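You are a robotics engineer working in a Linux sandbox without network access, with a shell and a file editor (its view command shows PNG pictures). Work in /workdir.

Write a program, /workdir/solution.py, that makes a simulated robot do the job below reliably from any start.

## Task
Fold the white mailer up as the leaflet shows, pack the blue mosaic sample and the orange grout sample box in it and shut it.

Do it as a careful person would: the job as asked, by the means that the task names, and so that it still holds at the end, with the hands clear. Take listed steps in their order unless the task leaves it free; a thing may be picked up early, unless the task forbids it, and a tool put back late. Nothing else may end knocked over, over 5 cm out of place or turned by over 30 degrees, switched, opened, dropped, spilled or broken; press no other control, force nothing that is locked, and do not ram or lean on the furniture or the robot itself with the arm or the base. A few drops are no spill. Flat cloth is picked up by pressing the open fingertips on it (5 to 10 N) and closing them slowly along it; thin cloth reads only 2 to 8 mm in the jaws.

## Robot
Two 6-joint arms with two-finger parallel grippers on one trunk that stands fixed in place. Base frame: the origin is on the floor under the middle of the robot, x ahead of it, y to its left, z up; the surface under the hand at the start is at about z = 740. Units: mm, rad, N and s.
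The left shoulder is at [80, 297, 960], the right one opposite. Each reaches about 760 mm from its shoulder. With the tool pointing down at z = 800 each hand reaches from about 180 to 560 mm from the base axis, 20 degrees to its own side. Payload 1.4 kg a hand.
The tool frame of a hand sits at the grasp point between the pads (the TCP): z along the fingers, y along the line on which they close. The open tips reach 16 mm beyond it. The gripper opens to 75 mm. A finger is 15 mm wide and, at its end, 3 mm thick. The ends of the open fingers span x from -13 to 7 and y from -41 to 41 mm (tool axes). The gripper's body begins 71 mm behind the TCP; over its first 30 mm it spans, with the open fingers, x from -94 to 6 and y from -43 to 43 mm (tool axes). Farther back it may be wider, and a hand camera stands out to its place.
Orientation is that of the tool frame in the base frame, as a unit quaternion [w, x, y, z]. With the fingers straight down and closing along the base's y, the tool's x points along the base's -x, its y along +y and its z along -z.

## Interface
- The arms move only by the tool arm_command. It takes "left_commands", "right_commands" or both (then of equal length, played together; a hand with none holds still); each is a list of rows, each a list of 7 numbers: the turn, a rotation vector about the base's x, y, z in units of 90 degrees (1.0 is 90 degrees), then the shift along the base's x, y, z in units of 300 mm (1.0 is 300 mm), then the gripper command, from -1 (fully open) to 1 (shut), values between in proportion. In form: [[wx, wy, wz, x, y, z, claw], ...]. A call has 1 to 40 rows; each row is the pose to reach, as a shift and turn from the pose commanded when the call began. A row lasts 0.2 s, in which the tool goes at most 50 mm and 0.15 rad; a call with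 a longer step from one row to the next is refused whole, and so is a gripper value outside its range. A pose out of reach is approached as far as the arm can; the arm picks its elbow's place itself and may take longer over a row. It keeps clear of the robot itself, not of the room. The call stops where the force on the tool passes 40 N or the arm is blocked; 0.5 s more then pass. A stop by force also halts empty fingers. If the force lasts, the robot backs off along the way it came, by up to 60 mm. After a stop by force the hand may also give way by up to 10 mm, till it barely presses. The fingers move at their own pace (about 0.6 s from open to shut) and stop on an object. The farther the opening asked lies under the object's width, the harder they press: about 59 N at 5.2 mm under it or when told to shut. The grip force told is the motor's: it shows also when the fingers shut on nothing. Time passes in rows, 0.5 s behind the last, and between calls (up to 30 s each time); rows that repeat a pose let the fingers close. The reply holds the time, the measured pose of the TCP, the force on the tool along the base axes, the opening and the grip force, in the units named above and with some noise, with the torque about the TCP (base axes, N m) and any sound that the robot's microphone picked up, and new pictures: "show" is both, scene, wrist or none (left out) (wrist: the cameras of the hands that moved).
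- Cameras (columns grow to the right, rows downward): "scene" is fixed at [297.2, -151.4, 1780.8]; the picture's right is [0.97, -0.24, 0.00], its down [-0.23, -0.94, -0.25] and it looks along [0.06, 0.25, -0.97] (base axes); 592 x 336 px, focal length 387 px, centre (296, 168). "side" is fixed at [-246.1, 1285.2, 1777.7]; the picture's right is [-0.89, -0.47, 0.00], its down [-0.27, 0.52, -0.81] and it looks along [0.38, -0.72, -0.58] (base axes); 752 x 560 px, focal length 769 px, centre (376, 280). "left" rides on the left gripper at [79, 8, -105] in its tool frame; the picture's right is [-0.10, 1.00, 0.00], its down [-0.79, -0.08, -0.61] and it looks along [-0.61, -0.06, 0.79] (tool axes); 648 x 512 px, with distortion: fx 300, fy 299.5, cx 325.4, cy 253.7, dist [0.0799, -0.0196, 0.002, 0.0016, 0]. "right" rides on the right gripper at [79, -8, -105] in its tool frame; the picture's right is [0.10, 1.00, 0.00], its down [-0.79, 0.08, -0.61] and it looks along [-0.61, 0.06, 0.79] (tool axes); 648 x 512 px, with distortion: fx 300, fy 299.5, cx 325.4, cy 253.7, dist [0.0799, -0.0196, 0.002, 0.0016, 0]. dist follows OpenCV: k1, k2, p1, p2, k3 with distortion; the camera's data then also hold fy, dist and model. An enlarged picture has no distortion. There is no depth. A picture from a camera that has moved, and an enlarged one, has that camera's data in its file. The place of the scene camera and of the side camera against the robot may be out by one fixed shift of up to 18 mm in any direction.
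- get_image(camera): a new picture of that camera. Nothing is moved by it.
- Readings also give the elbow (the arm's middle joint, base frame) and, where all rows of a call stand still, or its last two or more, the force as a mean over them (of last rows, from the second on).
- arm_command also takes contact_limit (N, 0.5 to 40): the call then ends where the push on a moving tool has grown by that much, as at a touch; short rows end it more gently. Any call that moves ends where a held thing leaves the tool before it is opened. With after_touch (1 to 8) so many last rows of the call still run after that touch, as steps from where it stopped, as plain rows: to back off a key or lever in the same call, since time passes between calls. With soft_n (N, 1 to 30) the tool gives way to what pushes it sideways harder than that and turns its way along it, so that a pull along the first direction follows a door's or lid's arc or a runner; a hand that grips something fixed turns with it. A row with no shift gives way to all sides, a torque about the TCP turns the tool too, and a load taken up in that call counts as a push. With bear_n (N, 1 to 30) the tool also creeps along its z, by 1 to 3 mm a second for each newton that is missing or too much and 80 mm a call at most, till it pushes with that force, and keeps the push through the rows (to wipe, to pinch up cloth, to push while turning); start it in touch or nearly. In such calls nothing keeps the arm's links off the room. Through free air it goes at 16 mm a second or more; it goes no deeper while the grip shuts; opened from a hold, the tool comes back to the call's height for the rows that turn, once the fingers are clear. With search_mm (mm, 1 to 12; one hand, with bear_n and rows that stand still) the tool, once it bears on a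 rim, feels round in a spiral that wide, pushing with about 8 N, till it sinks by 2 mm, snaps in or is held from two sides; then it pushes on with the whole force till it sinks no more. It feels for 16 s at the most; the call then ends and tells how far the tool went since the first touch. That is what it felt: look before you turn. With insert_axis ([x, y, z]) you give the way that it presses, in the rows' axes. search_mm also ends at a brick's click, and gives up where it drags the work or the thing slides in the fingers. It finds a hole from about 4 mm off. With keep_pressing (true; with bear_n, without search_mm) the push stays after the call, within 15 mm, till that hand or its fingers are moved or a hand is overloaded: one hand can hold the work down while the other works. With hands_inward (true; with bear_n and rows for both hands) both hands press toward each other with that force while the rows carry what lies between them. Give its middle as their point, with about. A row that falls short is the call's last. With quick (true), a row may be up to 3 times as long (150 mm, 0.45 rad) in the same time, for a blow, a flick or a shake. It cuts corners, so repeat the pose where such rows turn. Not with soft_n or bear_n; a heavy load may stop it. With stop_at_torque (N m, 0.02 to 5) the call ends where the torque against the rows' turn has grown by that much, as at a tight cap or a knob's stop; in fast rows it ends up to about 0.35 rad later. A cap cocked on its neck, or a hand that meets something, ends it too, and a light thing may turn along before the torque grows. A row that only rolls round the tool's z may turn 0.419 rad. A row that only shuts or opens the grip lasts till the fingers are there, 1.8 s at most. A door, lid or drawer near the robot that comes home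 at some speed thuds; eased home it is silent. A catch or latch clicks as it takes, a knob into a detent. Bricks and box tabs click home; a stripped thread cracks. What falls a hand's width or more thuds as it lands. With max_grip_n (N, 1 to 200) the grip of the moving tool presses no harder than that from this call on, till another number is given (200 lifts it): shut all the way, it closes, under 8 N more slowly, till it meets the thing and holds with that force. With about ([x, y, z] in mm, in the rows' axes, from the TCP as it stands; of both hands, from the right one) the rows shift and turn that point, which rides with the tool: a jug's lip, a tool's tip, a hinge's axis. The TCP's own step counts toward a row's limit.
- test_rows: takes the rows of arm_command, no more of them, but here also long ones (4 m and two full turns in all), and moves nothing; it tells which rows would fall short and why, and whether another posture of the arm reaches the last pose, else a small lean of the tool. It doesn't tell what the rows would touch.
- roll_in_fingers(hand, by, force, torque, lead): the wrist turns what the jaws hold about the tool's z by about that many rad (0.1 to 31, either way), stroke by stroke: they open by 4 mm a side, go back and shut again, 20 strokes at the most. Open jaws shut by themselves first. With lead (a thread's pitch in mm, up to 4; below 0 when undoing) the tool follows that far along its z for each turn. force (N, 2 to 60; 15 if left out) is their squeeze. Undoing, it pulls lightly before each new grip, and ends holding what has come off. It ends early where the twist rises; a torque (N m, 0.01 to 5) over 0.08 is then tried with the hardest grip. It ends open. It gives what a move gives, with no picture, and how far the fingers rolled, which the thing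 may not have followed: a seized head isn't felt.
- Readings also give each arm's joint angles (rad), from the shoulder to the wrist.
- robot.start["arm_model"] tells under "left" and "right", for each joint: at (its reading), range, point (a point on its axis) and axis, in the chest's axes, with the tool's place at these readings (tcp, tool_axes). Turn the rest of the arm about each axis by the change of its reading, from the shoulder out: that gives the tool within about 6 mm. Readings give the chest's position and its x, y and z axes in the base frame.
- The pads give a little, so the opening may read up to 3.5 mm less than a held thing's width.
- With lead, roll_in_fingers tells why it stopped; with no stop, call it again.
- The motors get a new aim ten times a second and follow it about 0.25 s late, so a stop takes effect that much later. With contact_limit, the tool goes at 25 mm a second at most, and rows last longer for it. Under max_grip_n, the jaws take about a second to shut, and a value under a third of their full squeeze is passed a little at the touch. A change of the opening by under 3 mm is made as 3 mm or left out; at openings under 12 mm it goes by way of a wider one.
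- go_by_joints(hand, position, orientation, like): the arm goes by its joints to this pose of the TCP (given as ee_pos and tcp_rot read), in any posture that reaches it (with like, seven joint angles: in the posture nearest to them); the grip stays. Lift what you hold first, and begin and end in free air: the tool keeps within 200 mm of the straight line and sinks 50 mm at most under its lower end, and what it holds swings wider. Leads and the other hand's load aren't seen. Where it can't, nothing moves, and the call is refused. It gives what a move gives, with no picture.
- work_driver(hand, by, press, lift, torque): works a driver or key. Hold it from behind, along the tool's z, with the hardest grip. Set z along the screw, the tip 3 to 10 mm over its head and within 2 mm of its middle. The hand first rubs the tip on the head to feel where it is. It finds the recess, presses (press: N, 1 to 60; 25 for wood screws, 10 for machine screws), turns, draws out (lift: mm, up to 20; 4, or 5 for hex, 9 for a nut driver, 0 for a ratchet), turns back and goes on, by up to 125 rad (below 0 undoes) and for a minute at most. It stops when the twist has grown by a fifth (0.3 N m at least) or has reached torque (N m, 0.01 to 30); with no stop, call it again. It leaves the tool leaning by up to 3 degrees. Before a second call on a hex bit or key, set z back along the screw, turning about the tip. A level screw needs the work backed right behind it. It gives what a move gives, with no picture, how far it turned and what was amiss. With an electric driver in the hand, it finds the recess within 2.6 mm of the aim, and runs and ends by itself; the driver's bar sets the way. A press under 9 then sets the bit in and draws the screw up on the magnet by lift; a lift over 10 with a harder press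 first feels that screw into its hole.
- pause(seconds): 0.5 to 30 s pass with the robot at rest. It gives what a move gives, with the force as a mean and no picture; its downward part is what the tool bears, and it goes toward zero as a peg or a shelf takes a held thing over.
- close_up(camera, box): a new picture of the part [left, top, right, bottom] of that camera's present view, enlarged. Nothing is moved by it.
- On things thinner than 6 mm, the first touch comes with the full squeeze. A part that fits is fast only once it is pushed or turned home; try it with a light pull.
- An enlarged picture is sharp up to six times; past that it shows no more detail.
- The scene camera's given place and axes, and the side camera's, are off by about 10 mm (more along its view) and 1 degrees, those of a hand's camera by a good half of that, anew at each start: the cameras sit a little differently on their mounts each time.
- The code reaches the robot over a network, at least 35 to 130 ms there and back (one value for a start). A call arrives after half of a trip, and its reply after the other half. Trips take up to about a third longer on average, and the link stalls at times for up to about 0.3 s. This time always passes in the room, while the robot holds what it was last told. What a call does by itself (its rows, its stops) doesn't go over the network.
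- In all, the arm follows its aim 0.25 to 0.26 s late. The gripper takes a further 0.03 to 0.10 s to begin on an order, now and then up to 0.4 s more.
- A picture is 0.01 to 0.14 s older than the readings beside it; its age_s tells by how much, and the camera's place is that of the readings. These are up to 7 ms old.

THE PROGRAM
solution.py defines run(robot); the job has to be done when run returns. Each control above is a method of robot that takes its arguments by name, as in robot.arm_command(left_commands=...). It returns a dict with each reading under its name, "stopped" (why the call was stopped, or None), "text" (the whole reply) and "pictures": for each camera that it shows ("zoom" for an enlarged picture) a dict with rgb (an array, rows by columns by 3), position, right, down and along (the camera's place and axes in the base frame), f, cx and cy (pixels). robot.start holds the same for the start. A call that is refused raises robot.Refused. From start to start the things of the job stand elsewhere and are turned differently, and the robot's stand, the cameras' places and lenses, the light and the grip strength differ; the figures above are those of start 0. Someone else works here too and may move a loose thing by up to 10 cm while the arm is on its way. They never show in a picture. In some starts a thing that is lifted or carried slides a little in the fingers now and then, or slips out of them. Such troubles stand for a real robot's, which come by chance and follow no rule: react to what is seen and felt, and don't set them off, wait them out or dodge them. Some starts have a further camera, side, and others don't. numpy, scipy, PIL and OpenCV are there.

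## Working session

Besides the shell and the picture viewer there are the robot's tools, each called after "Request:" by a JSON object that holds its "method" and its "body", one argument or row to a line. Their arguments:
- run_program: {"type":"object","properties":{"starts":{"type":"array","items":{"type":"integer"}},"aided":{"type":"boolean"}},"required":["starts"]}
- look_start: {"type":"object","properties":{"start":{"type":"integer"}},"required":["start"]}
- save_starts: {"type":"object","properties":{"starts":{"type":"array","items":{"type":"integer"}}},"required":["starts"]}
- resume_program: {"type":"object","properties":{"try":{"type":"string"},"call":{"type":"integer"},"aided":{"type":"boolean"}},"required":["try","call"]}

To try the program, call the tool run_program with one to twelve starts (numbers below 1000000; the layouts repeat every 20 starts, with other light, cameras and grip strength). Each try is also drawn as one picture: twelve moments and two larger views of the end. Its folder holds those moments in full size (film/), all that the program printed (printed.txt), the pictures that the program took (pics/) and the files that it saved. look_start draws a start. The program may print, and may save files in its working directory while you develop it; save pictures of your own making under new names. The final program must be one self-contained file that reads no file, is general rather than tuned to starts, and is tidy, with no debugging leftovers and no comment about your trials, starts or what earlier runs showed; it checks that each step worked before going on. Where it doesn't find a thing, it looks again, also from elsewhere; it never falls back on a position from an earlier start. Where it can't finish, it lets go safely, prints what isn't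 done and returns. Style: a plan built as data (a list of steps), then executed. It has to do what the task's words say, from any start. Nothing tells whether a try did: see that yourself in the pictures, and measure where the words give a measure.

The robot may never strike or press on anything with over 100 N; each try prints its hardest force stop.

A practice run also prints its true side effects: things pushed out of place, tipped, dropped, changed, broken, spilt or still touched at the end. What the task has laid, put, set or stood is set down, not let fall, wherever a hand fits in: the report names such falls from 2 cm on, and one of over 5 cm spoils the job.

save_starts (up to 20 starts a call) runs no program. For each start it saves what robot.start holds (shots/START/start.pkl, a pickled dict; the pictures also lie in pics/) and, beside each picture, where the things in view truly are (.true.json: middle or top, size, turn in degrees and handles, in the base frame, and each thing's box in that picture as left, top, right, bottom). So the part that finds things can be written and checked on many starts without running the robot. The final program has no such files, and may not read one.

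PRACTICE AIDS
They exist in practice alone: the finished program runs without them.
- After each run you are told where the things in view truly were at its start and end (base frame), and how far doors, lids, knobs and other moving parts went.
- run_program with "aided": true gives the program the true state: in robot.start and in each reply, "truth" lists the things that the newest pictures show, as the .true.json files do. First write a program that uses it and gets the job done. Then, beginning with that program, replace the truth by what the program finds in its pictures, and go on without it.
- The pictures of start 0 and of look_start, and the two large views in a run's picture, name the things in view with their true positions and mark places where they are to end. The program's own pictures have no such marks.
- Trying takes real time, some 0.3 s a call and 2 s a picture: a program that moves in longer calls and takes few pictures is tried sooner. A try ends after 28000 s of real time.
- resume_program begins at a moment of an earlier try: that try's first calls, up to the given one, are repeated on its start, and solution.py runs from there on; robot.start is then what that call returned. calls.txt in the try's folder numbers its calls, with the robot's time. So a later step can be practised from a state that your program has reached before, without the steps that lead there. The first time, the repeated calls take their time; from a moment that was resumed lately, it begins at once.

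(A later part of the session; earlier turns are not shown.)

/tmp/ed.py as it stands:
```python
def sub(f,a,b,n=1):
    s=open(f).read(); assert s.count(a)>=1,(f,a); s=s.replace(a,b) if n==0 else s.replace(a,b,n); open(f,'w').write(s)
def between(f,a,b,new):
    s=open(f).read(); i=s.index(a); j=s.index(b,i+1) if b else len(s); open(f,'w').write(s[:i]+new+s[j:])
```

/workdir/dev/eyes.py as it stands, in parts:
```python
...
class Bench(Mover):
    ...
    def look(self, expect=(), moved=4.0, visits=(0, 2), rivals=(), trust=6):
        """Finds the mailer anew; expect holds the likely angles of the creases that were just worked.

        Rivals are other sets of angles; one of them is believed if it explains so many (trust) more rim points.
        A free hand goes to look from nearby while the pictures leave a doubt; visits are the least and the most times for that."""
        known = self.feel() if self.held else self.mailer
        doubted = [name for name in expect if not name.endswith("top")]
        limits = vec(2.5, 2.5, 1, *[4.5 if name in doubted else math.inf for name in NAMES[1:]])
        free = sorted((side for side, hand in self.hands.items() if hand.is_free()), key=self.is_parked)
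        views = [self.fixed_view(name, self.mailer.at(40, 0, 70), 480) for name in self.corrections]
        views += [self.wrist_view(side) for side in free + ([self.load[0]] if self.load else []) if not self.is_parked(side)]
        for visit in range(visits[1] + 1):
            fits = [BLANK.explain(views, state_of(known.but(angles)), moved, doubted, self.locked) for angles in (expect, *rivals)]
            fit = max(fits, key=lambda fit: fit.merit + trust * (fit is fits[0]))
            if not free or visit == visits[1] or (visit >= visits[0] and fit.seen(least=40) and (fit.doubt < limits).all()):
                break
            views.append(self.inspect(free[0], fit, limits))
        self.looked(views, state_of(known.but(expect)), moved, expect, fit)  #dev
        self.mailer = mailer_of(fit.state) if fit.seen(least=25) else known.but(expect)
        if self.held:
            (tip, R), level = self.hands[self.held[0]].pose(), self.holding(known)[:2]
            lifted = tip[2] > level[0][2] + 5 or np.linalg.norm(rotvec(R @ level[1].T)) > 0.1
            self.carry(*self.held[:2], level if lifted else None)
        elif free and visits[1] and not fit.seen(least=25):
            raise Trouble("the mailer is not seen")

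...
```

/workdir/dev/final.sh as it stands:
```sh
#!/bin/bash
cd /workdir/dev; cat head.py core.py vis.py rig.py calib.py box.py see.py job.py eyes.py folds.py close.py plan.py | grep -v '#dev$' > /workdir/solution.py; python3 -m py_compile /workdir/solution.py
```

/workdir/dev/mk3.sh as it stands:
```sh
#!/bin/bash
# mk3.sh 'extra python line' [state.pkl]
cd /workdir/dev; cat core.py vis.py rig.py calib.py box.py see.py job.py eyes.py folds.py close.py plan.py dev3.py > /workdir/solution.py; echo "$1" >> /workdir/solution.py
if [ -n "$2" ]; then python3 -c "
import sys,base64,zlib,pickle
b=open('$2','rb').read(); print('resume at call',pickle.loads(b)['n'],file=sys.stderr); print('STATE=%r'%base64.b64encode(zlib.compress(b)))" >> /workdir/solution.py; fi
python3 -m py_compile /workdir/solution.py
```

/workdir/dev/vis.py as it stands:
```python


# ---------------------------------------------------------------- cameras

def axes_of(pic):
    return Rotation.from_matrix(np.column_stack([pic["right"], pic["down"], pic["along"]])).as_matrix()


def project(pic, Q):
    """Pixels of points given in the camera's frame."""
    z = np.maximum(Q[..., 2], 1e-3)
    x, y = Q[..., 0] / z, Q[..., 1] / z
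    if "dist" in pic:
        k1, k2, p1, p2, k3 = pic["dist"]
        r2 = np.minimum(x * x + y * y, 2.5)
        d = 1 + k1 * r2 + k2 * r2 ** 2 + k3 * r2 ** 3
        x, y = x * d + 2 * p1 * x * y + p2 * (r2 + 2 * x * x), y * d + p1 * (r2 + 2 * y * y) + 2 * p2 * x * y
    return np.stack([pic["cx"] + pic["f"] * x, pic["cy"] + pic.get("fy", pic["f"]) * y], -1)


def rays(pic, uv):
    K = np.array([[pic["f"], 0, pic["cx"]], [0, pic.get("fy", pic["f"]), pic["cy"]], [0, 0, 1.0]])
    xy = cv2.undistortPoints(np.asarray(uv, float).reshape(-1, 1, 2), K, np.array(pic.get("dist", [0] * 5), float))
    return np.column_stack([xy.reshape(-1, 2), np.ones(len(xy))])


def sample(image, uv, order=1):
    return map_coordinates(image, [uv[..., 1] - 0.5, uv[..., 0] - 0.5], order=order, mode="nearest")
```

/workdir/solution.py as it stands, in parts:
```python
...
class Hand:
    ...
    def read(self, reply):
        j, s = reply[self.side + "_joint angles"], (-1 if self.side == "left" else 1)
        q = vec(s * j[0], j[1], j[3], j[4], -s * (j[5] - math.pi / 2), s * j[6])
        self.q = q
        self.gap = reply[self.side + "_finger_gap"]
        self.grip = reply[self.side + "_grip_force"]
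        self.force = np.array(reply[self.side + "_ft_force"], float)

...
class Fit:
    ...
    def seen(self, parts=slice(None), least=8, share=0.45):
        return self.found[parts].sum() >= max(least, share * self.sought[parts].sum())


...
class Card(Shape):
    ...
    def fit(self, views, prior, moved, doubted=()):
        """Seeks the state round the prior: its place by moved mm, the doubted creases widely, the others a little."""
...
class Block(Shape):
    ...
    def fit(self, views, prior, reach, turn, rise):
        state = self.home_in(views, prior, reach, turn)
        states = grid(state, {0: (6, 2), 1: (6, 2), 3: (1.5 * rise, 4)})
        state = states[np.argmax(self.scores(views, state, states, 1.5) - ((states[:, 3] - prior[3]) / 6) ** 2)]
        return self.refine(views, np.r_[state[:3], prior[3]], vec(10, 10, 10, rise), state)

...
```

View /tmp/retries.png

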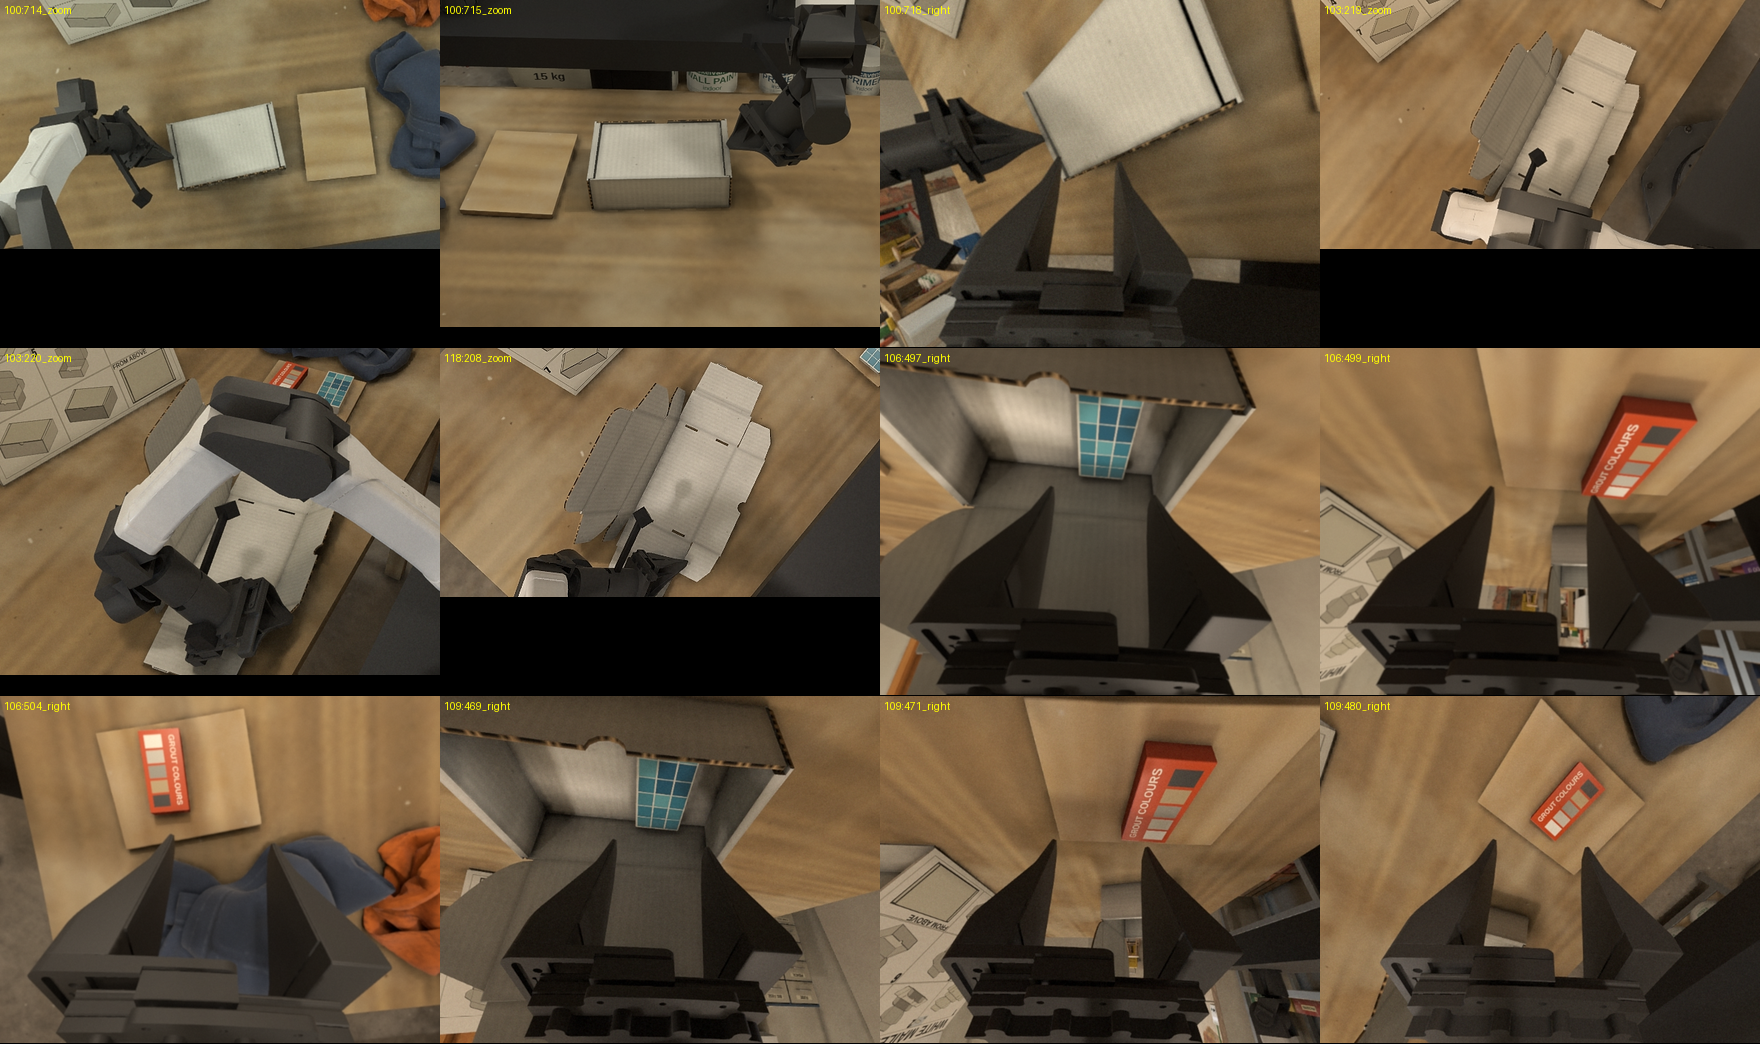

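```bash
cd /workdir/dev; python3 - <<'E'
exec(open('/tmp/ed.py').read())
sub('eyes.py','''            if not free or visit == visits[1] or (visit >= visits[0] and fit.seen(least=40) and (fit.doubt < limits).all()):
''','''            sure = fit is fits[0] and fit.seen(least=40) and (fit.doubt < limits).all()
            if not free or visit == visits[1] or (visit >= visits[0] and sure):
''')
sub('eyes.py','''while the pictures leave a doubt; visits are the least and the most times for that."""''','''while there is a doubt or a rival leads; visits are the least and the most times for that."""''')
s=open('vis.py').read(); a=s.index('def rays('); b=s.index('def sample('); open('vis.py','w').write(s[:a]+s[b:])
E
./mk3.sh '' && timeout 400 python3 dry3.py 8 | tail -5; ./final.sh; diff solution_090.py ../solution.py
```

```text
8 12s [END 37 t=635 cpu 12]
150,155d149
< def rays(pic, uv):
<     K = np.array([[pic["f"], 0, pic["cx"]], [0, pic.get("fy", pic["f"]), pic["cy"]], [0, 0, 1.0]])
<     xy = cv2.undistortPoints(np.asarray(uv, float).reshape(-1, 1, 2), K, np.array(pic.get("dist", [0] * 5), float))
<     return np.column_stack([xy.reshape(-1, 2), np.ones(len(xy))])
< 
< 
1284c1278
<         A free hand goes to look from nearby while the pictures leave a doubt; visits are the least and the most times for that."""
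---
>         A free hand goes to look from nearby while there is a doubt or a rival leads; visits are the least and the most times for that."""
1294c1288,1289
<             if not free or visit == visits[1] or (visit >= visits[0] and fit.seen(least=40) and (fit.doubt < limits).all()):
---
>             sure = fit is fits[0] and fit.seen(least=40) and (fit.doubt < limits).all()
>             if not free or visit == visits[1] or (visit >= visits[0] and sure):
```

Request:
{"method": "run_program", "body": {
  "starts": [108,110,111,113,114,115,116,117,119,128,132,138]
}}

```text
start 108: the program ran to its end; ended at 918 s after 631 calls; force stops 0; side effects: none; picture: runs/091_start108/film.png
truly, at the start (base frame, mm): white mailer middle [324.0, 68.0, 741.0], turned -110.0 degrees; blue mosaic sample middle [354.0, -271.0, 760.0], turned -98.0 degrees; white mailer inside top [328.0, 66.0, 743.0], turned -110.0 degrees; orange grout sample box middle [442.0, -286.0, 761.0], turned -103.0 degrees; white mailer front wall middle [235.0, 99.0, 741.0], turned to 0.0 degrees (shut 90.0, open 0.0); white mailer right front ear middle [192.0, -22.0, 741.0], turned to -0.0 degrees (shut 90.0, open 0.0); white mailer left front ear middle [279.0, 220.0, 741.0], turned to -0.0 degrees (shut 90.0, open 0.0); white mailer right outer wall middle [279.0, -60.0, 741.0], turned to 0.0 degrees (shut 90.0, open 0.0); white mailer left outer wall middle [370.0, 195.0, 741.0], turned to 0.0 degrees (shut 90.0, open 0.0); white mailer back wall middle [414.0, 35.0, 741.0], turned to -0.0 degrees (shut 90.0, open 0.0); white mailer right wall top middle [267.0, -92.0, 741.0], turned to 0.0 degrees (shut 90.0, open 0.0); white mailer left wall top middle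 [381.0, 228.0, 741.0], turned to 0.0 degrees (shut 90.0, open 0.0); blue work shorts middle [464.0, -468.0, 772.0], its own corners (two of the hem, then the upper outer ends) [[504.0, -420.0, 741.0], [394.0, -440.0, 741.0], [377.0, -417.0, 766.0], [507.0, -377.0, 745.0]], the middle of its top edge [379.0, -460.0, 785.0], 20% lying open; white mailer right back ear middle [370.0, -85.0, 741.0], turned to 0.0 degrees (shut 90.0, open 0.0); white mailer left back ear middle [456.0, 157.0, 741.0], turned to 0.0 degrees (shut 90.0, open 0.0); white mailer right inner wall middle [256.0, -125.0, 741.0], turned to 0.0 degrees (shut 90.0, open 0.0)
truly, at the end (base frame, mm): white mailer middle [377.0, 98.0, 741.0], turned -86.0 degrees; blue mosaic sample middle [377.0, 133.0, 751.0], turned -175.0 degrees; white mailer inside top [381.0, 99.0, 743.0], turned -86.0 degrees; orange grout sample box middle [381.0, 63.0, 752.0], turned -176.0 degrees; blue work shorts middle [464.0, -468.0, 772.0], its own corners (two of the hem, then the upper outer ends) [[504.0, -420.0, 741.0], [394.0, -440.0, 741.0], [377.0, -417.0, 766.0], [507.0, -377.0, 745.0]], the middle of its top edge [379.0, -460.0, 785.0], 20% lying open; white mailer left wall top middle [370.0, 198.0, 805.0], turned to 87.6 degrees (shut 90.0, open 0.0); sample board middle [398.0, -279.0, 746.0], turned -100.0 degrees
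truly, parts that move: white mailer front wall turns from 90 (shut) to 0 (open) degrees: 0 at the start, 0 to 89.7 on the way, 89.3 at the end; white mailer right front ear turns from 90 (shut) to 0 (open) degrees: -0 at the start, -0 to 147.4 on the way, 89.6 at the end; white mailer left front ear turns from 90 (shut) to 0 (open) degrees: -0 at the start, -0 to 155.1 on the way, 89.7 at the end; white mailer right outer wall turns from 90 (shut) to 0 (open) degrees: 0 at the start, 0 to 90.5 on the way, 89.6 at the end; white mailer left outer wall turns from 90 (shut) to 0 (open) degrees: 0 at the start, -1.4 to 90.5 on the way, 89.6 at the end; white mailer back wall turns from 90 (shut) to 0 (open) degrees: -0 at the start, -0 to 148.2 on the way, 91 at the end; white mailer right wall top turns from 90 (shut) to 0 (open) degrees: 0 at the start, 0 to 99.3 on the way, 90.6 at the end; white mailer left wall top turns from 90 (shut) to 0 (open) degrees: 0 at the start, 0 to 94.8 on the way, 87.6 at the end
The mailer is folded, packed and shut.

start 110: the program ran to its end; ended at 950 s after 642 calls; force stops 0; side effects: none; picture: runs/091_start110/film.png
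truly, at the start (base frame, mm): white mailer middle [465.0, 157.0, 741.0], turned -61.0 degrees; blue mosaic sample middle [429.0, -174.0, 760.0], turned -90.0 degrees; white mailer inside top [469.0, 159.0, 743.0], turned -61.0 degrees; orange grout sample box middle [519.0, -177.0, 761.0], turned -95.0 degrees; white mailer front wall middle [382.0, 111.0, 741.0], turned to 0.0 degrees (shut 90.0, open 0.0); white mailer left front ear middle [321.0, 224.0, 741.0], turned to -0.0 degrees (shut 90.0, open 0.0); white mailer left outer wall middle [400.0, 275.0, 741.0], turned to 0.0 degrees (shut 90.0, open 0.0); white mailer left wall top middle [384.0, 306.0, 741.0], turned to 0.0 degrees (shut 90.0, open 0.0); white mailer left inner wall middle [367.0, 336.0, 741.0], turned to 0.0 degrees (shut 90.0, open 0.0); white mailer right front ear middle [444.0, -1.0, 741.0], turned to -0.0 degrees (shut 90.0, open 0.0); white mailer back wall middle [549.0, 203.0, 741.0], turned to -0.0 degrees (shut 90.0, open 0.0); white mailer left back ear middle [486.0, 315.0, 741.0], turned to 0.0 degrees (shut 90.0, open 0.0); white mailer right outer wall middle [530.0, 38.0, 741.0], turned to 0.0 degrees (shut 90.0, open 0.0); white mailer right wall top middle [547.0, 8.0, 741.0], turned to 0.0 degrees (shut 90.0, open 0.0); white mailer right back ear middle [610.0, 89.0, 741.0], turned to 0.0 degrees (shut 90.0, open 0.0); white mailer right inner wall middle [563.0, -22.0, 741.0], turned to 0.0 degrees (shut 90.0, open 0.0)
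truly, at the end (base frame, mm): white mailer middle [360.0, 103.0, 741.0], turned -84.0 degrees; blue mosaic sample middle [361.0, 139.0, 751.0], turned -173.0 degrees; white mailer inside top [364.0, 103.0, 743.0], turned -84.0 degrees; orange grout sample box middle [364.0, 69.0, 752.0], turned -174.0 degrees
truly, parts that move: white mailer front wall turns from 90 (shut) to 0 (open) degrees: 0 at the start, -0.2 to 89.6 on the way, 89.4 at the end; white mailer left front ear turns from 90 (shut) to 0 (open) degrees: -0 at the start, -0 to 155.3 on the way, 89.6 at the end; white mailer left outer wall turns from 90 (shut) to 0 (open) degrees: 0 at the start, -2.4 to 90.5 on the way, 89.6 at the end; white mailer left wall top turns from 90 (shut) to 0 (open) degrees: 0 at the start, 0 to 95.2 on the way, 87.1 at the end; white mailer left inner wall turns from 90 (shut) to 0 (open) degrees: 0 at the start, 0 to 109.7 on the way, 92.2 at the end; white mailer right front ear turns from 90 (shut) to 0 (open) degrees: -0 at the start, -0 to 152.9 on the way, 89.6 at the end; white mailer back wall turns from 90 (shut) to 0 (open) degrees: -0 at the start, -0 to 148 on the way, 91 at the end; white mailer left back ear turns from 90 (shut) to 0 (open) degrees: 0 at the start, -29.9 to 162.3 on the way, 89.9 at the end
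The mailer is folded, packed and shut.

start 111: the program ran to its end; ended at 933 s after 657 calls; force stops 0; side effects: none; picture: runs/091_start111/film.png
truly, at the start (base frame, mm): white mailer middle [405.0, 163.0, 741.0], turned -104.0 degrees; blue mosaic sample middle [350.0, -187.0, 760.0], turned -86.0 degrees; white mailer inside top [409.0, 162.0, 743.0], turned -104.0 degrees; orange grout sample box middle [440.0, -184.0, 761.0], turned -91.0 degrees; white mailer front wall middle [313.0, 186.0, 741.0], turned to 0.0 degrees (shut 90.0, open 0.0); white mailer right front ear middle [282.0, 61.0, 741.0], turned to -0.0 degrees (shut 90.0, open 0.0); sample board middle [395.0, -186.0, 746.0], turned -88.0 degrees; white mailer right inner wall middle [356.0, -35.0, 741.0], turned to 0.0 degrees (shut 90.0, open 0.0); white mailer right outer wall middle [372.0, 32.0, 741.0], turned to 0.0 degrees (shut 90.0, open 0.0); white mailer right wall top middle [364.0, -2.0, 741.0], turned to 0.0 degrees (shut 90.0, open 0.0); white mailer left front ear middle [345.0, 311.0, 741.0], turned to -0.0 degrees (shut 90.0, open 0.0); white mailer back wall middle [498.0, 140.0, 741.0], turned to -0.0 degrees (shut 90.0, open 0.0); white mailer right back ear middle [465.0, 15.0, 741.0], turned to 0.0 degrees (shut 90.0, open 0.0); white mailer left outer wall middle [438.0, 294.0, 741.0], turned to 0.0 degrees (shut 90.0, open 0.0); white mailer left wall top middle [446.0, 328.0, 741.0], turned to 0.0 degrees (shut 90.0, open 0.0); white mailer left back ear middle [527.0, 265.0, 741.0], turned to 0.0 degrees (shut 90.0, open 0.0)
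truly, at the end (base frame, mm): white mailer middle [375.0, 93.0, 741.0], turned -88.0 degrees; blue mosaic sample middle [374.0, 127.0, 751.0], turned -177.0 degrees; white mailer inside top [379.0, 93.0, 743.0], turned -88.0 degrees; orange grout sample box middle [376.0, 58.0, 752.0], turned -177.0 degrees; white mailer left wall top middle [372.0, 193.0, 805.0], turned to 86.3 degrees (shut 90.0, open 0.0)
truly, parts that move: white mailer front wall turns from 90 (shut) to 0 (open) degrees: 0 at the start, 0 to 89.7 on the way, 89.2 at the end; white mailer right front ear turns from 90 (shut) to 0 (open) degrees: -0 at the start, -0 to 154.8 on the way, 89.6 at the end; white mailer right inner wall turns from 90 (shut) to 0 (open) degrees: 0 at the start, 0 to 110.1 on the way, 91 at the end; white mailer right outer wall turns from 90 (shut) to 0 (open) degrees: 0 at the start, 0 to 90.4 on the way, 89.6 at the end; white mailer right wall top turns from 90 (shut) to 0 (open) degrees: 0 at the start, 0 to 99.4 on the way, 88.4 at the end; white mailer left front ear turns from 90 (shut) to 0 (open) degrees: -0 at the start, -0 to 155.2 on the way, 89.6 at the end; white mailer back wall turns from 90 (shut) to 0 (open) degrees: -0 at the start, -0.1 to 148.3 on the way, 91.1 at the end; white mailer right back ear turns from 90 (shut) to 0 (open) degrees: 0 at the start, -31.2 to 158.3 on the way, 89.6 at the end
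The mailer is folded, packed and shut.

start 113: the program ran to its end; ended at 1072 s after 754 calls; force stops 0; side effects: none; picture: runs/091_start113/film.png
truly, at the start (base frame, mm): white mailer middle [264.0, 191.0, 741.0], turned -72.0 degrees; blue mosaic sample middle [299.0, -178.0, 760.0], turned -70.0 degrees; white mailer inside top [268.0, 193.0, 743.0], turned -72.0 degrees; orange grout sample box middle [384.0, -149.0, 761.0], turned -75.0 degrees; blue work shorts middle [364.0, -368.0, 772.0], its own corners (two of the hem, then the upper outer ends) [[404.0, -320.0, 741.0], [294.0, -340.0, 741.0], [277.0, -317.0, 766.0], [407.0, -277.0, 745.0]], the middle of its top edge [279.0, -360.0, 785.0], 20% lying open; white mailer back wall middle [355.0, 220.0, 741.0], turned to -0.0 degrees (shut 90.0, open 0.0); white mailer right back ear middle [393.0, 97.0, 741.0], turned to 0.0 degrees (shut 90.0, open 0.0); white mailer lid middle [445.0, 249.0, 741.0], turned to 0.0 degrees (shut 90.0, open 0.0); white mailer right outer wall middle [305.0, 63.0, 741.0], turned to 0.0 degrees (shut 90.0, open 0.0); white mailer right lid wing middle [481.0, 139.0, 741.0], turned to 0.0 degrees (shut 90.0, open 0.0); white mailer left back ear middle [315.0, 343.0, 741.0], turned to 0.0 degrees (shut 90.0, open 0.0); white mailer right wall top middle [315.0, 30.0, 741.0], turned to 0.0 degrees (shut 90.0, open 0.0); white mailer front wall middle [173.0, 163.0, 741.0], turned to 0.0 degrees (shut 90.0, open 0.0); white mailer left outer wall middle [223.0, 320.0, 741.0], turned to 0.0 degrees (shut 90.0, open 0.0); white mailer left lid wing middle [411.0, 359.0, 741.0], turned to 0.0 degrees (shut 90.0, open 0.0); white mailer right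 inner wall middle [326.0, -3.0, 741.0], turned to 0.0 degrees (shut 90.0, open 0.0)
truly, at the end (base frame, mm): white mailer middle [362.0, 108.0, 741.0], turned -84.0 degrees; blue mosaic sample middle [361.0, 147.0, 751.0], turned -173.0 degrees; white mailer inside top [366.0, 108.0, 743.0], turned -84.0 degrees; orange grout sample box middle [367.0, 76.0, 752.0], turned -173.0 degrees; blue work shorts middle [364.0, -368.0, 772.0], its own corners (two of the hem, then the upper outer ends) [[404.0, -320.0, 741.0], [294.0, -340.0, 741.0], [277.0, -317.0, 766.0], [407.0, -277.0, 745.0]], the middle of its top edge [279.0, -360.0, 785.0], 20% lying open
truly, parts that move: white mailer back wall turns from 90 (shut) to 0 (open) degrees: -0 at the start, -0.1 to 148 on the way, 91.1 at the end; white mailer right back ear turns from 90 (shut) to 0 (open) degrees: 0 at the start, -29.8 to 159 on the way, 89.6 at the end; white mailer lid turns from 90 (shut) to 0 (open) degrees: 0 at the start, -10.3 to 91.1 on the way, 90.9 at the end; white mailer right outer wall turns from 90 (shut) to 0 (open) degrees: 0 at the start, 0 to 90.5 on the way, 89.6 at the end; white mailer right lid wing turns from 90 (shut) to 0 (open) degrees: 0 at the start, -2.4 to 160.8 on the way, 93.2 at the end; white mailer left back ear turns from 90 (shut) to 0 (open) degrees: 0 at the start, -29.9 to 152.7 on the way, 89.6 at the end; white mailer right wall top turns from 90 (shut) to 0 (open) degrees: 0 at the start, 0 to 99.2 on the way, 90.8 at the end; white mailer front wall turns from 90 (shut) to 0 (open) degrees: 0 at the start, -0.2 to 89.9 on the way, 89.3 at the end
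fold and lock the left side: the left tabs do not click
The mailer is folded, packed and shut.

start 114: the program ran to its end; ended at 904 s after 628 calls; force stops 0; side effects: none; picture: runs/091_start114/film.png
truly, at the start (base frame, mm): white mailer middle [304.0, 182.0, 741.0], turned -85.0 degrees; blue mosaic sample middle [355.0, -173.0, 760.0], turned -93.0 degrees; white mailer inside top [308.0, 182.0, 743.0], turned -85.0 degrees; orange grout sample box middle [445.0, -180.0, 761.0], turned -98.0 degrees; white mailer back wall middle [399.0, 190.0, 741.0], turned to -0.0 degrees (shut 90.0, open 0.0); white mailer left outer wall middle [293.0, 316.0, 741.0], turned to 0.0 degrees (shut 90.0, open 0.0); white mailer left back ear middle [387.0, 318.0, 741.0], turned to 0.0 degrees (shut 90.0, open 0.0); white mailer front wall middle [209.0, 174.0, 741.0], turned to 0.0 degrees (shut 90.0, open 0.0); white mailer left wall top middle [290.0, 351.0, 741.0], turned to 0.0 degrees (shut 90.0, open 0.0); white mailer lid middle [493.0, 197.0, 741.0], turned to -0.0 degrees (shut 90.0, open 0.0); white mailer right outer wall middle [315.0, 47.0, 741.0], turned to 0.0 degrees (shut 90.0, open 0.0); white mailer right back ear middle [408.0, 61.0, 741.0], turned to 0.0 degrees (shut 90.0, open 0.0); white mailer left front ear middle [199.0, 302.0, 741.0], turned to 0.0 degrees (shut 90.0, open 0.0); white mailer left lid wing middle [485.0, 312.0, 741.0], turned to 0.0 degrees (shut 90.0, open 0.0); white mailer left inner wall middle [287.0, 385.0, 741.0], turned to 0.0 degrees (shut 90.0, open 0.0); white mailer right wall top middle [318.0, 12.0, 741.0], turned to 0.0 degrees (shut 90.0, open 0.0)
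truly, at the end (base frame, mm): white mailer middle [372.0, 105.0, 741.0], turned -85.0 degrees; blue mosaic sample middle [371.0, 140.0, 751.0], turned -174.0 degrees; white mailer inside top [376.0, 105.0, 743.0], turned -85.0 degrees; orange grout sample box middle [378.0, 70.0, 752.0], turned -174.0 degrees; blue work shorts middle [464.0, -368.0, 772.0], its own corners (two of the hem, then the upper outer ends) [[504.0, -320.0, 741.0], [394.0, -340.0, 741.0], [377.0, -317.0, 766.0], [507.0, -277.0, 745.0]], the middle of its top edge [379.0, -360.0, 785.0], 20% lying open; white mailer left wall top middle [362.0, 204.0, 805.0], turned to 89.5 degrees (shut 90.0, open 0.0)
truly, parts that move: white mailer back wall turns from 90 (shut) to 0 (open) degrees: -0 at the start, -0.4 to 148 on the way, 91.1 at the end; white mailer left outer wall turns from 90 (shut) to 0 (open) degrees: 0 at the start, -1.4 to 90.5 on the way, 89.6 at the end; white mailer left back ear turns from 90 (shut) to 0 (open) degrees: 0 at the start, -30 to 155.2 on the way, 89.6 at the end; white mailer front wall turns from 90 (shut) to 0 (open) degrees: 0 at the start, 0 to 89.8 on the way, 89.3 at the end; white mailer left wall top turns from 90 (shut) to 0 (open) degrees: 0 at the start, 0 to 98.8 on the way, 89.5 at the end; white mailer lid turns from 90 (shut) to 0 (open) degrees: -0 at the start, -12.7 to 91.1 on the way, 90.9 at the end; white mailer right outer wall turns from 90 (shut) to 0 (open) degrees: 0 at the start, 0 to 90.5 on the way, 89.6 at the end; white mailer right back ear turns from 90 (shut) to 0 (open) degrees: 0 at the start, -30 to 163.3 on the way, 89.6 at the end
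The mailer is folded, packed and shut.

start 115: the program ran to its end; ended at 916 s after 585 calls; force stops 0; side effects: none; picture: runs/091_start115/film.png
truly, at the start (base frame, mm): white mailer middle [312.0, 68.0, 741.0], turned -103.0 degrees; blue mosaic sample middle [464.0, -223.0, 760.0], turned 78.0 degrees; white mailer inside top [316.0, 67.0, 743.0], turned -103.0 degrees; orange grout sample box middle [376.0, -202.0, 761.0], turned 73.0 degrees; sample board middle [420.0, -212.0, 746.0], turned 76.0 degrees; white mailer right inner wall middle [267.0, -131.0, 741.0], turned to 0.0 degrees (shut 90.0, open 0.0); white mailer right back ear middle [376.0, -78.0, 741.0], turned to 0.0 degrees (shut 90.0, open 0.0); white mailer right wall top middle [275.0, -98.0, 741.0], turned to 0.0 degrees (shut 90.0, open 0.0); white mailer right outer wall middle [283.0, -64.0, 741.0], turned to 0.0 degrees (shut 90.0, open 0.0); white mailer right lid wing middle [473.0, -86.0, 741.0], turned to 0.0 degrees (shut 90.0, open 0.0); white mailer left outer wall middle [342.0, 200.0, 741.0], turned to 0.0 degrees (shut 90.0, open 0.0); white mailer front wall middle [219.0, 89.0, 741.0], turned to 0.0 degrees (shut 90.0, open 0.0); white mailer back wall middle [405.0, 47.0, 741.0], turned to -0.0 degrees (shut 90.0, open 0.0); white mailer left front ear middle [248.0, 214.0, 741.0], turned to -0.0 degrees (shut 90.0, open 0.0); white mailer left wall top middle [349.0, 234.0, 741.0], turned to 0.0 degrees (shut 90.0, open 0.0); white mailer left back ear middle [432.0, 173.0, 741.0], turned to 0.0 degrees (shut 90.0, open 0.0)
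truly, at the end (base frame, mm): white mailer middle [372.0, 98.0, 741.0], turned -86.0 degrees; blue mosaic sample middle [372.0, 135.0, 751.0], turned 5.0 degrees; white mailer inside top [376.0, 99.0, 743.0], turned -86.0 degrees; orange grout sample box middle [375.0, 65.0, 752.0], turned 5.0 degrees; blue work shorts middle [464.0, -418.0, 772.0], its own corners (two of the hem, then the upper outer ends) [[504.0, -370.0, 741.0], [394.0, -390.0, 741.0], [377.0, -367.0, 766.0], [507.0, -327.0, 745.0]], the middle of its top edge [379.0, -410.0, 785.0], 20% lying open
truly, parts that move: white mailer right inner wall turns from 90 (shut) to 0 (open) degrees: 0 at the start, 0 to 110.7 on the way, 89.7 at the end; white mailer right back ear turns from 90 (shut) to 0 (open) degrees: 0 at the start, -28.5 to 158.1 on the way, 89.6 at the end; white mailer right wall top turns from 90 (shut) to 0 (open) degrees: 0 at the start, 0 to 99.5 on the way, 89.7 at the end; white mailer right outer wall turns from 90 (shut) to 0 (open) degrees: 0 at the start, 0 to 90.5 on the way, 89.6 at the end; white mailer right lid wing turns from 90 (shut) to 0 (open) degrees: 0 at the start, -2 to 164.3 on the way, 96.2 at the end; white mailer left outer wall turns from 90 (shut) to 0 (open) degrees: 0 at the start, -1.3 to 90.5 on the way, 89.6 at the end; white mailer front wall turns from 90 (shut) to 0 (open) degrees: 0 at the start, 0 to 89.5 on the way, 89.3 at the end; white mailer back wall turns from 90 (shut) to 0 (open) degrees: -0 at the start, -0.2 to 147.6 on the way, 91.1 at the end
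The mailer is folded, packed and shut.

start 116: the program ran to its end; ended at 947 s after 647 calls; force stops 0; side effects: none; picture: runs/091_start116/film.png
truly, at the start (base frame, mm): white mailer middle [376.0, 143.0, 741.0], turned -67.0 degrees; blue mosaic sample middle [381.0, -189.0, 760.0], turned -85.0 degrees; white mailer inside top [380.0, 145.0, 743.0], turned -67.0 degrees; orange grout sample box middle [471.0, -185.0, 761.0], turned -90.0 degrees; white mailer front wall middle [288.0, 106.0, 741.0], turned to 0.0 degrees (shut 90.0, open 0.0); white mailer left front ear middle [240.0, 225.0, 741.0], turned to -0.0 degrees (shut 90.0, open 0.0); white mailer left outer wall middle [324.0, 268.0, 741.0], turned to 0.0 degrees (shut 90.0, open 0.0); white mailer right front ear middle [339.0, -12.0, 741.0], turned to -0.0 degrees (shut 90.0, open 0.0); white mailer left wall top middle [311.0, 300.0, 741.0], turned to 0.0 degrees (shut 90.0, open 0.0); white mailer back wall middle [464.0, 180.0, 741.0], turned to -0.0 degrees (shut 90.0, open 0.0); white mailer right outer wall middle [428.0, 18.0, 741.0], turned to 0.0 degrees (shut 90.0, open 0.0); white mailer left back ear middle [413.0, 298.0, 741.0], turned to 0.0 degrees (shut 90.0, open 0.0); white mailer left inner wall middle [297.0, 331.0, 741.0], turned to 0.0 degrees (shut 90.0, open 0.0); white mailer right wall top middle [442.0, -14.0, 741.0], turned to 0.0 degrees (shut 90.0, open 0.0); white mailer right back ear middle [513.0, 61.0, 741.0], turned to 0.0 degrees (shut 90.0, open 0.0); white mailer right inner wall middle [455.0, -45.0, 741.0], turned to 0.0 degrees (shut 90.0, open 0.0)
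truly, at the end (base frame, mm): white mailer middle [374.0, 104.0, 741.0], turned -84.0 degrees; blue mosaic sample middle [377.0, 140.0, 751.0], turned -173.0 degrees; white mailer inside top [378.0, 104.0, 743.0], turned -84.0 degrees; orange grout sample box middle [379.0, 68.0, 752.0], turned -174.0 degrees; blue work shorts middle [514.0, -368.0, 772.0], its own corners (two of the hem, then the upper outer ends) [[554.0, -320.0, 741.0], [444.0, -340.0, 741.0], [427.0, -317.0, 766.0], [557.0, -277.0, 745.0]], the middle of its top edge [429.0, -360.0, 785.0], 20% lying open; white mailer left wall top middle [365.0, 203.0, 805.0], turned to 87.0 degrees (shut 90.0, open 0.0)
truly, parts that move: white mailer front wall turns from 90 (shut) to 0 (open) degrees: 0 at the start, -0.2 to 89.5 on the way, 89.3 at the end; white mailer left front ear turns from 90 (shut) to 0 (open) degrees: -0 at the start, -0 to 157.1 on the way, 89.7 at the end; white mailer left outer wall turns from 90 (shut) to 0 (open) degrees: 0 at the start, -1.7 to 90.5 on the way, 89.6 at the end; white mailer right front ear turns from 90 (shut) to 0 (open) degrees: -0 at the start, -0 to 156.9 on the way, 89.6 at the end; white mailer left wall top turns from 90 (shut) to 0 (open) degrees: 0 at the start, 0 to 98.6 on the way, 87 at the end; white mailer back wall turns from 90 (shut) to 0 (open) degrees: -0 at the start, -0 to 147.4 on the way, 91 at the end; white mailer right outer wall turns from 90 (shut) to 0 (open) degrees: 0 at the start, 0 to 90.5 on the way, 89.6 at the end; white mailer left back ear turns from 90 (shut) to 0 (open) degrees: 0 at the start, -27.8 to 155.5 on the way, 89.6 at the end
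The mailer is folded, packed and shut.

start 117: the program ran to its end; ended at 976 s after 700 calls; force stops 0; side effects: none; picture: runs/091_start117/film.png
truly, at the start (base frame, mm): white mailer middle [296.0, 219.0, 741.0], turned -84.0 degrees; blue mosaic sample middle [244.0, -138.0, 760.0], turned 162.0 degrees; white mailer inside top [300.0, 220.0, 743.0], turned -84.0 degrees; orange grout sample box middle [213.0, -222.0, 761.0], turned 157.0 degrees; white mailer right inner wall middle [316.0, 16.0, 741.0], turned to 0.0 degrees (shut 90.0, open 0.0); sample board middle [228.0, -180.0, 746.0], turned 160.0 degrees; white mailer right wall top middle [313.0, 50.0, 741.0], turned to 0.0 degrees (shut 90.0, open 0.0); white mailer right outer wall middle [310.0, 85.0, 741.0], turned to 0.0 degrees (shut 90.0, open 0.0); white mailer right front ear middle [215.0, 82.0, 741.0], turned to -0.0 degrees (shut 90.0, open 0.0); white mailer front wall middle [201.0, 210.0, 741.0], turned to 0.0 degrees (shut 90.0, open 0.0); white mailer back wall middle [391.0, 229.0, 741.0], turned to -0.0 degrees (shut 90.0, open 0.0); white mailer right back ear middle [403.0, 101.0, 741.0], turned to 0.0 degrees (shut 90.0, open 0.0); white mailer left outer wall middle [283.0, 354.0, 741.0], turned to 0.0 degrees (shut 90.0, open 0.0); white mailer left front ear middle [190.0, 338.0, 741.0], turned to -0.0 degrees (shut 90.0, open 0.0); white mailer left back ear middle [377.0, 357.0, 741.0], turned to 0.0 degrees (shut 90.0, open 0.0); white mailer lid middle [485.0, 238.0, 741.0], turned to 0.0 degrees (shut 90.0, open 0.0)
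truly, at the end (base frame, mm): white mailer middle [380.0, 103.0, 741.0], turned -84.0 degrees; blue mosaic sample middle [381.0, 141.0, 751.0], turned -174.0 degrees; white mailer inside top [384.0, 103.0, 743.0], turned -84.0 degrees; orange grout sample box middle [387.0, 70.0, 752.0], turned -174.0 degrees; blue work shorts middle [364.0, -418.0, 772.0], its own corners (two of the hem, then the upper outer ends) [[404.0, -370.0, 741.0], [294.0, -390.0, 741.0], [277.0, -367.0, 766.0], [407.0, -327.0, 745.0]], the middle of its top edge [279.0, -410.0, 785.0], 20% lying open; white mailer left wall top middle [370.0, 202.0, 805.0], turned to 86.2 degrees (shut 90.0, open 0.0)
truly, parts that move: white mailer right inner wall turns from 90 (shut) to 0 (open) degrees: 0 at the start, 0 to 108 on the way, 88.4 at the end; white mailer right wall top turns from 90 (shut) to 0 (open) degrees: 0 at the start, 0 to 99.3 on the way, 90.9 at the end; white mailer right outer wall turns from 90 (shut) to 0 (open) degrees: 0 at the start, 0 to 90.5 on the way, 89.6 at the end; white mailer right front ear turns from 90 (shut) to 0 (open) degrees: -0 at the start, -0 to 159.2 on the way, 89.6 at the end; white mailer front wall turns from 90 (shut) to 0 (open) degrees: 0 at the start, 0 to 89.9 on the way, 89.3 at the end; white mailer back wall turns from 90 (shut) to 0 (open) degrees: -0 at the start, -0.1 to 147.2 on the way, 91 at the end; white mailer right back ear turns from 90 (shut) to 0 (open) degrees: 0 at the start, -27.8 to 157.5 on the way, 89.6 at the end; white mailer left outer wall turns from 90 (shut) to 0 (open) degrees: 0 at the start, -2.1 to 90.5 on the way, 89.6 at the end
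The mailer is folded, packed and shut.

start 119: the program ran to its end; ended at 963 s after 676 calls; force stops 0; side effects: none; picture: runs/091_start119/film.png
truly, at the start (base frame, mm): white mailer middle [346.0, 182.0, 741.0], turned -97.0 degrees; blue mosaic sample middle [400.0, -155.0, 760.0], turned 89.0 degrees; white mailer inside top [350.0, 181.0, 743.0], turned -97.0 degrees; orange grout sample box middle [310.0, -150.0, 761.0], turned 84.0 degrees; white mailer back wall middle [441.0, 170.0, 741.0], turned to -0.0 degrees (shut 90.0, open 0.0); white mailer front wall middle [252.0, 193.0, 741.0], turned to 0.0 degrees (shut 90.0, open 0.0); white mailer left outer wall middle [363.0, 316.0, 741.0], turned to 0.0 degrees (shut 90.0, open 0.0); white mailer right outer wall middle [329.0, 48.0, 741.0], turned to 0.0 degrees (shut 90.0, open 0.0); white mailer left back ear middle [455.0, 298.0, 741.0], turned to 0.0 degrees (shut 90.0, open 0.0); white mailer left front ear middle [268.0, 321.0, 741.0], turned to -0.0 degrees (shut 90.0, open 0.0); white mailer left wall top middle [367.0, 350.0, 741.0], turned to 0.0 degrees (shut 90.0, open 0.0); white mailer right back ear middle [424.0, 42.0, 741.0], turned to 0.0 degrees (shut 90.0, open 0.0); white mailer right front ear middle [237.0, 66.0, 741.0], turned to -0.0 degrees (shut 90.0, open 0.0); white mailer right wall top middle [325.0, 13.0, 741.0], turned to 0.0 degrees (shut 90.0, open 0.0); white mailer lid middle [534.0, 158.0, 741.0], turned to 0.0 degrees (shut 90.0, open 0.0); white mailer left inner wall middle [371.0, 384.0, 741.0], turned to 0.0 degrees (shut 90.0, open 0.0)
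truly, at the end (base frame, mm): white mailer middle [379.0, 95.0, 741.0], turned -85.0 degrees; blue mosaic sample middle [383.0, 131.0, 751.0], turned 5.0 degrees; white mailer inside top [383.0, 95.0, 743.0], turned -85.0 degrees; orange grout sample box middle [385.0, 61.0, 752.0], turned 5.0 degrees; blue work shorts middle [464.0, -368.0, 772.0], its own corners (two of the hem, then the upper outer ends) [[504.0, -320.0, 741.0], [394.0, -340.0, 741.0], [377.0, -317.0, 766.0], [507.0, -277.0, 745.0]], the middle of its top edge [379.0, -360.0, 785.0], 20% lying open; white mailer left wall top middle [371.0, 194.0, 805.0], turned to 88.0 degrees (shut 90.0, open 0.0)
truly, parts that move: white mailer back wall turns from 90 (shut) to 0 (open) degrees: -0 at the start, -0 to 148 on the way, 91.1 at the end; white mailer front wall turns from 90 (shut) to 0 (open) degrees: 0 at the start, 0 to 89.5 on the way, 89.3 at the end; white mailer left outer wall turns from 90 (shut) to 0 (open) degrees: 0 at the start, -2.3 to 90.5 on the way, 89.6 at the end; white mailer right outer wall turns from 90 (shut) to 0 (open) degrees: 0 at the start, 0 to 90.4 on the way, 89.6 at the end; white mailer left back ear turns from 90 (shut) to 0 (open) degrees: 0 at the start, -29.9 to 158.1 on the way, 89.7 at the end; white mailer left front ear turns from 90 (shut) to 0 (open) degrees: -0 at the start, -0 to 156.7 on the way, 89.7 at the end; white mailer left wall top turns from 90 (shut) to 0 (open) degrees: 0 at the start, 0 to 98.7 on the way, 88 at the end; white mailer right back ear turns from 90 (shut) to 0 (open) degrees: 0 at the start, -29.8 to 157.8 on the way, 89.6 at the end
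The mailer is folded, packed and shut.

start 128: the program ran to its end; ended at 928 s after 638 calls; force stops 0; side effects: none; picture: runs/091_start128/film.png
truly, at the start (base frame, mm): white mailer middle [324.0, 68.0, 741.0], turned -110.0 degrees; blue mosaic sample middle [354.0, -271.0, 760.0], turned -98.0 degrees; white mailer inside top [328.0, 66.0, 743.0], turned -110.0 degrees; orange grout sample box middle [442.0, -286.0, 761.0], turned -103.0 degrees; white mailer left inner wall middle [393.0, 260.0, 741.0], turned to 0.0 degrees (shut 90.0, open 0.0); white mailer left front ear middle [279.0, 220.0, 741.0], turned to -0.0 degrees (shut 90.0, open 0.0); white mailer left wall top middle [381.0, 228.0, 741.0], turned to 0.0 degrees (shut 90.0, open 0.0); blue work shorts middle [464.0, -468.0, 772.0], its own corners (two of the hem, then the upper outer ends) [[504.0, -420.0, 741.0], [394.0, -440.0, 741.0], [377.0, -417.0, 766.0], [507.0, -377.0, 745.0]], the middle of its top edge [379.0, -460.0, 785.0], 20% lying open; white mailer left outer wall middle [370.0, 195.0, 741.0], turned to 0.0 degrees (shut 90.0, open 0.0); sample board middle [398.0, -279.0, 746.0], turned -100.0 degrees; white mailer left back ear middle [456.0, 157.0, 741.0], turned to 0.0 degrees (shut 90.0, open 0.0); white mailer front wall middle [235.0, 99.0, 741.0], turned to 0.0 degrees (shut 90.0, open 0.0)
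truly, at the end (base frame, mm): white mailer middle [377.0, 97.0, 741.0], turned -86.0 degrees; blue mosaic sample middle [377.0, 134.0, 751.0], turned -176.0 degrees; white mailer inside top [381.0, 98.0, 743.0], turned -86.0 degrees; orange grout sample box middle [384.0, 64.0, 752.0], turned -175.0 degrees; blue work shorts middle [464.0, -468.0, 772.0], its own corners (two of the hem, then the upper outer ends) [[504.0, -420.0, 741.0], [394.0, -440.0, 741.0], [377.0, -417.0, 766.0], [507.0, -377.0, 745.0]], the middle of its top edge [379.0, -460.0, 785.0], 20% lying open; white mailer left wall top middle [371.0, 197.0, 805.0], turned to 86.1 degrees (shut 90.0, open 0.0); sample board middle [398.0, -279.0, 746.0], turned -100.0 degrees
truly, parts that move: white mailer left inner wall turns from 90 (shut) to 0 (open) degrees: 0 at the start, 0 to 110 on the way, 93.3 at the end; white mailer left front ear turns from 90 (shut) to 0 (open) degrees: -0 at the start, -0 to 155.3 on the way, 89.6 at the end; white mailer left wall top turns from 90 (shut) to 0 (open) degrees: 0 at the start, 0 to 95.7 on the way, 86.1 at the end; white mailer left outer wall turns from 90 (shut) to 0 (open) degrees: 0 at the start, -1.7 to 90.5 on the way, 89.6 at the end; white mailer left back ear turns from 90 (shut) to 0 (open) degrees: 0 at the start, -30.6 to 152.4 on the way, 89.6 at the end; white mailer front wall turns from 90 (shut) to 0 (open) degrees: 0 at the start, -0.2 to 89.5 on the way, 89.2 at the end; white mailer back wall turns from 90 (shut) to 0 (open) degrees: -0 at the start, -0.1 to 148.2 on the way, 91.2 at the end; white mailer right outer wall turns from 90 (shut) to 0 (open) degrees: 0 at the start, 0 to 90.4 on the way, 89.6 at the end
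The mailer is folded, packed and shut.

start 132: the program ran to its end; ended at 946 s after 643 calls; force stops 0; side effects: none; picture: runs/091_start132/film.png
truly, at the start (base frame, mm): white mailer middle [446.0, 212.0, 741.0], turned -95.0 degrees; blue mosaic sample middle [388.0, -138.0, 760.0], turned -77.0 degrees; white mailer inside top [450.0, 212.0, 743.0], turned -95.0 degrees; orange grout sample box middle [477.0, -121.0, 761.0], turned -82.0 degrees; white mailer front wall middle [351.0, 220.0, 741.0], turned to 0.0 degrees (shut 90.0, open 0.0); white mailer right front ear middle [341.0, 92.0, 741.0], turned to -0.0 degrees (shut 90.0, open 0.0); blue work shorts middle [514.0, -318.0, 772.0], its own corners (two of the hem, then the upper outer ends) [[554.0, -270.0, 741.0], [444.0, -290.0, 741.0], [427.0, -267.0, 766.0], [557.0, -227.0, 745.0]], the middle of its top edge [429.0, -310.0, 785.0], 20% lying open; white mailer left front ear middle [363.0, 349.0, 741.0], turned to -0.0 degrees (shut 90.0, open 0.0); white mailer right outer wall middle [434.0, 78.0, 741.0], turned to 0.0 degrees (shut 90.0, open 0.0); white mailer right wall top middle [431.0, 43.0, 741.0], turned to 0.0 degrees (shut 90.0, open 0.0); white mailer right inner wall middle [428.0, 9.0, 741.0], turned to 0.0 degrees (shut 90.0, open 0.0); white mailer left outer wall middle [457.0, 347.0, 741.0], turned to 0.0 degrees (shut 90.0, open 0.0); white mailer back wall middle [541.0, 204.0, 741.0], turned to -0.0 degrees (shut 90.0, open 0.0); white mailer left wall top middle [460.0, 382.0, 741.0], turned to 0.0 degrees (shut 90.0, open 0.0); sample board middle [433.0, -130.0, 746.0], turned -79.0 degrees; white mailer right back ear middle [529.0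, 76.0, 741.0], turned to 0.0 degrees (shut 90.0, open 0.0)
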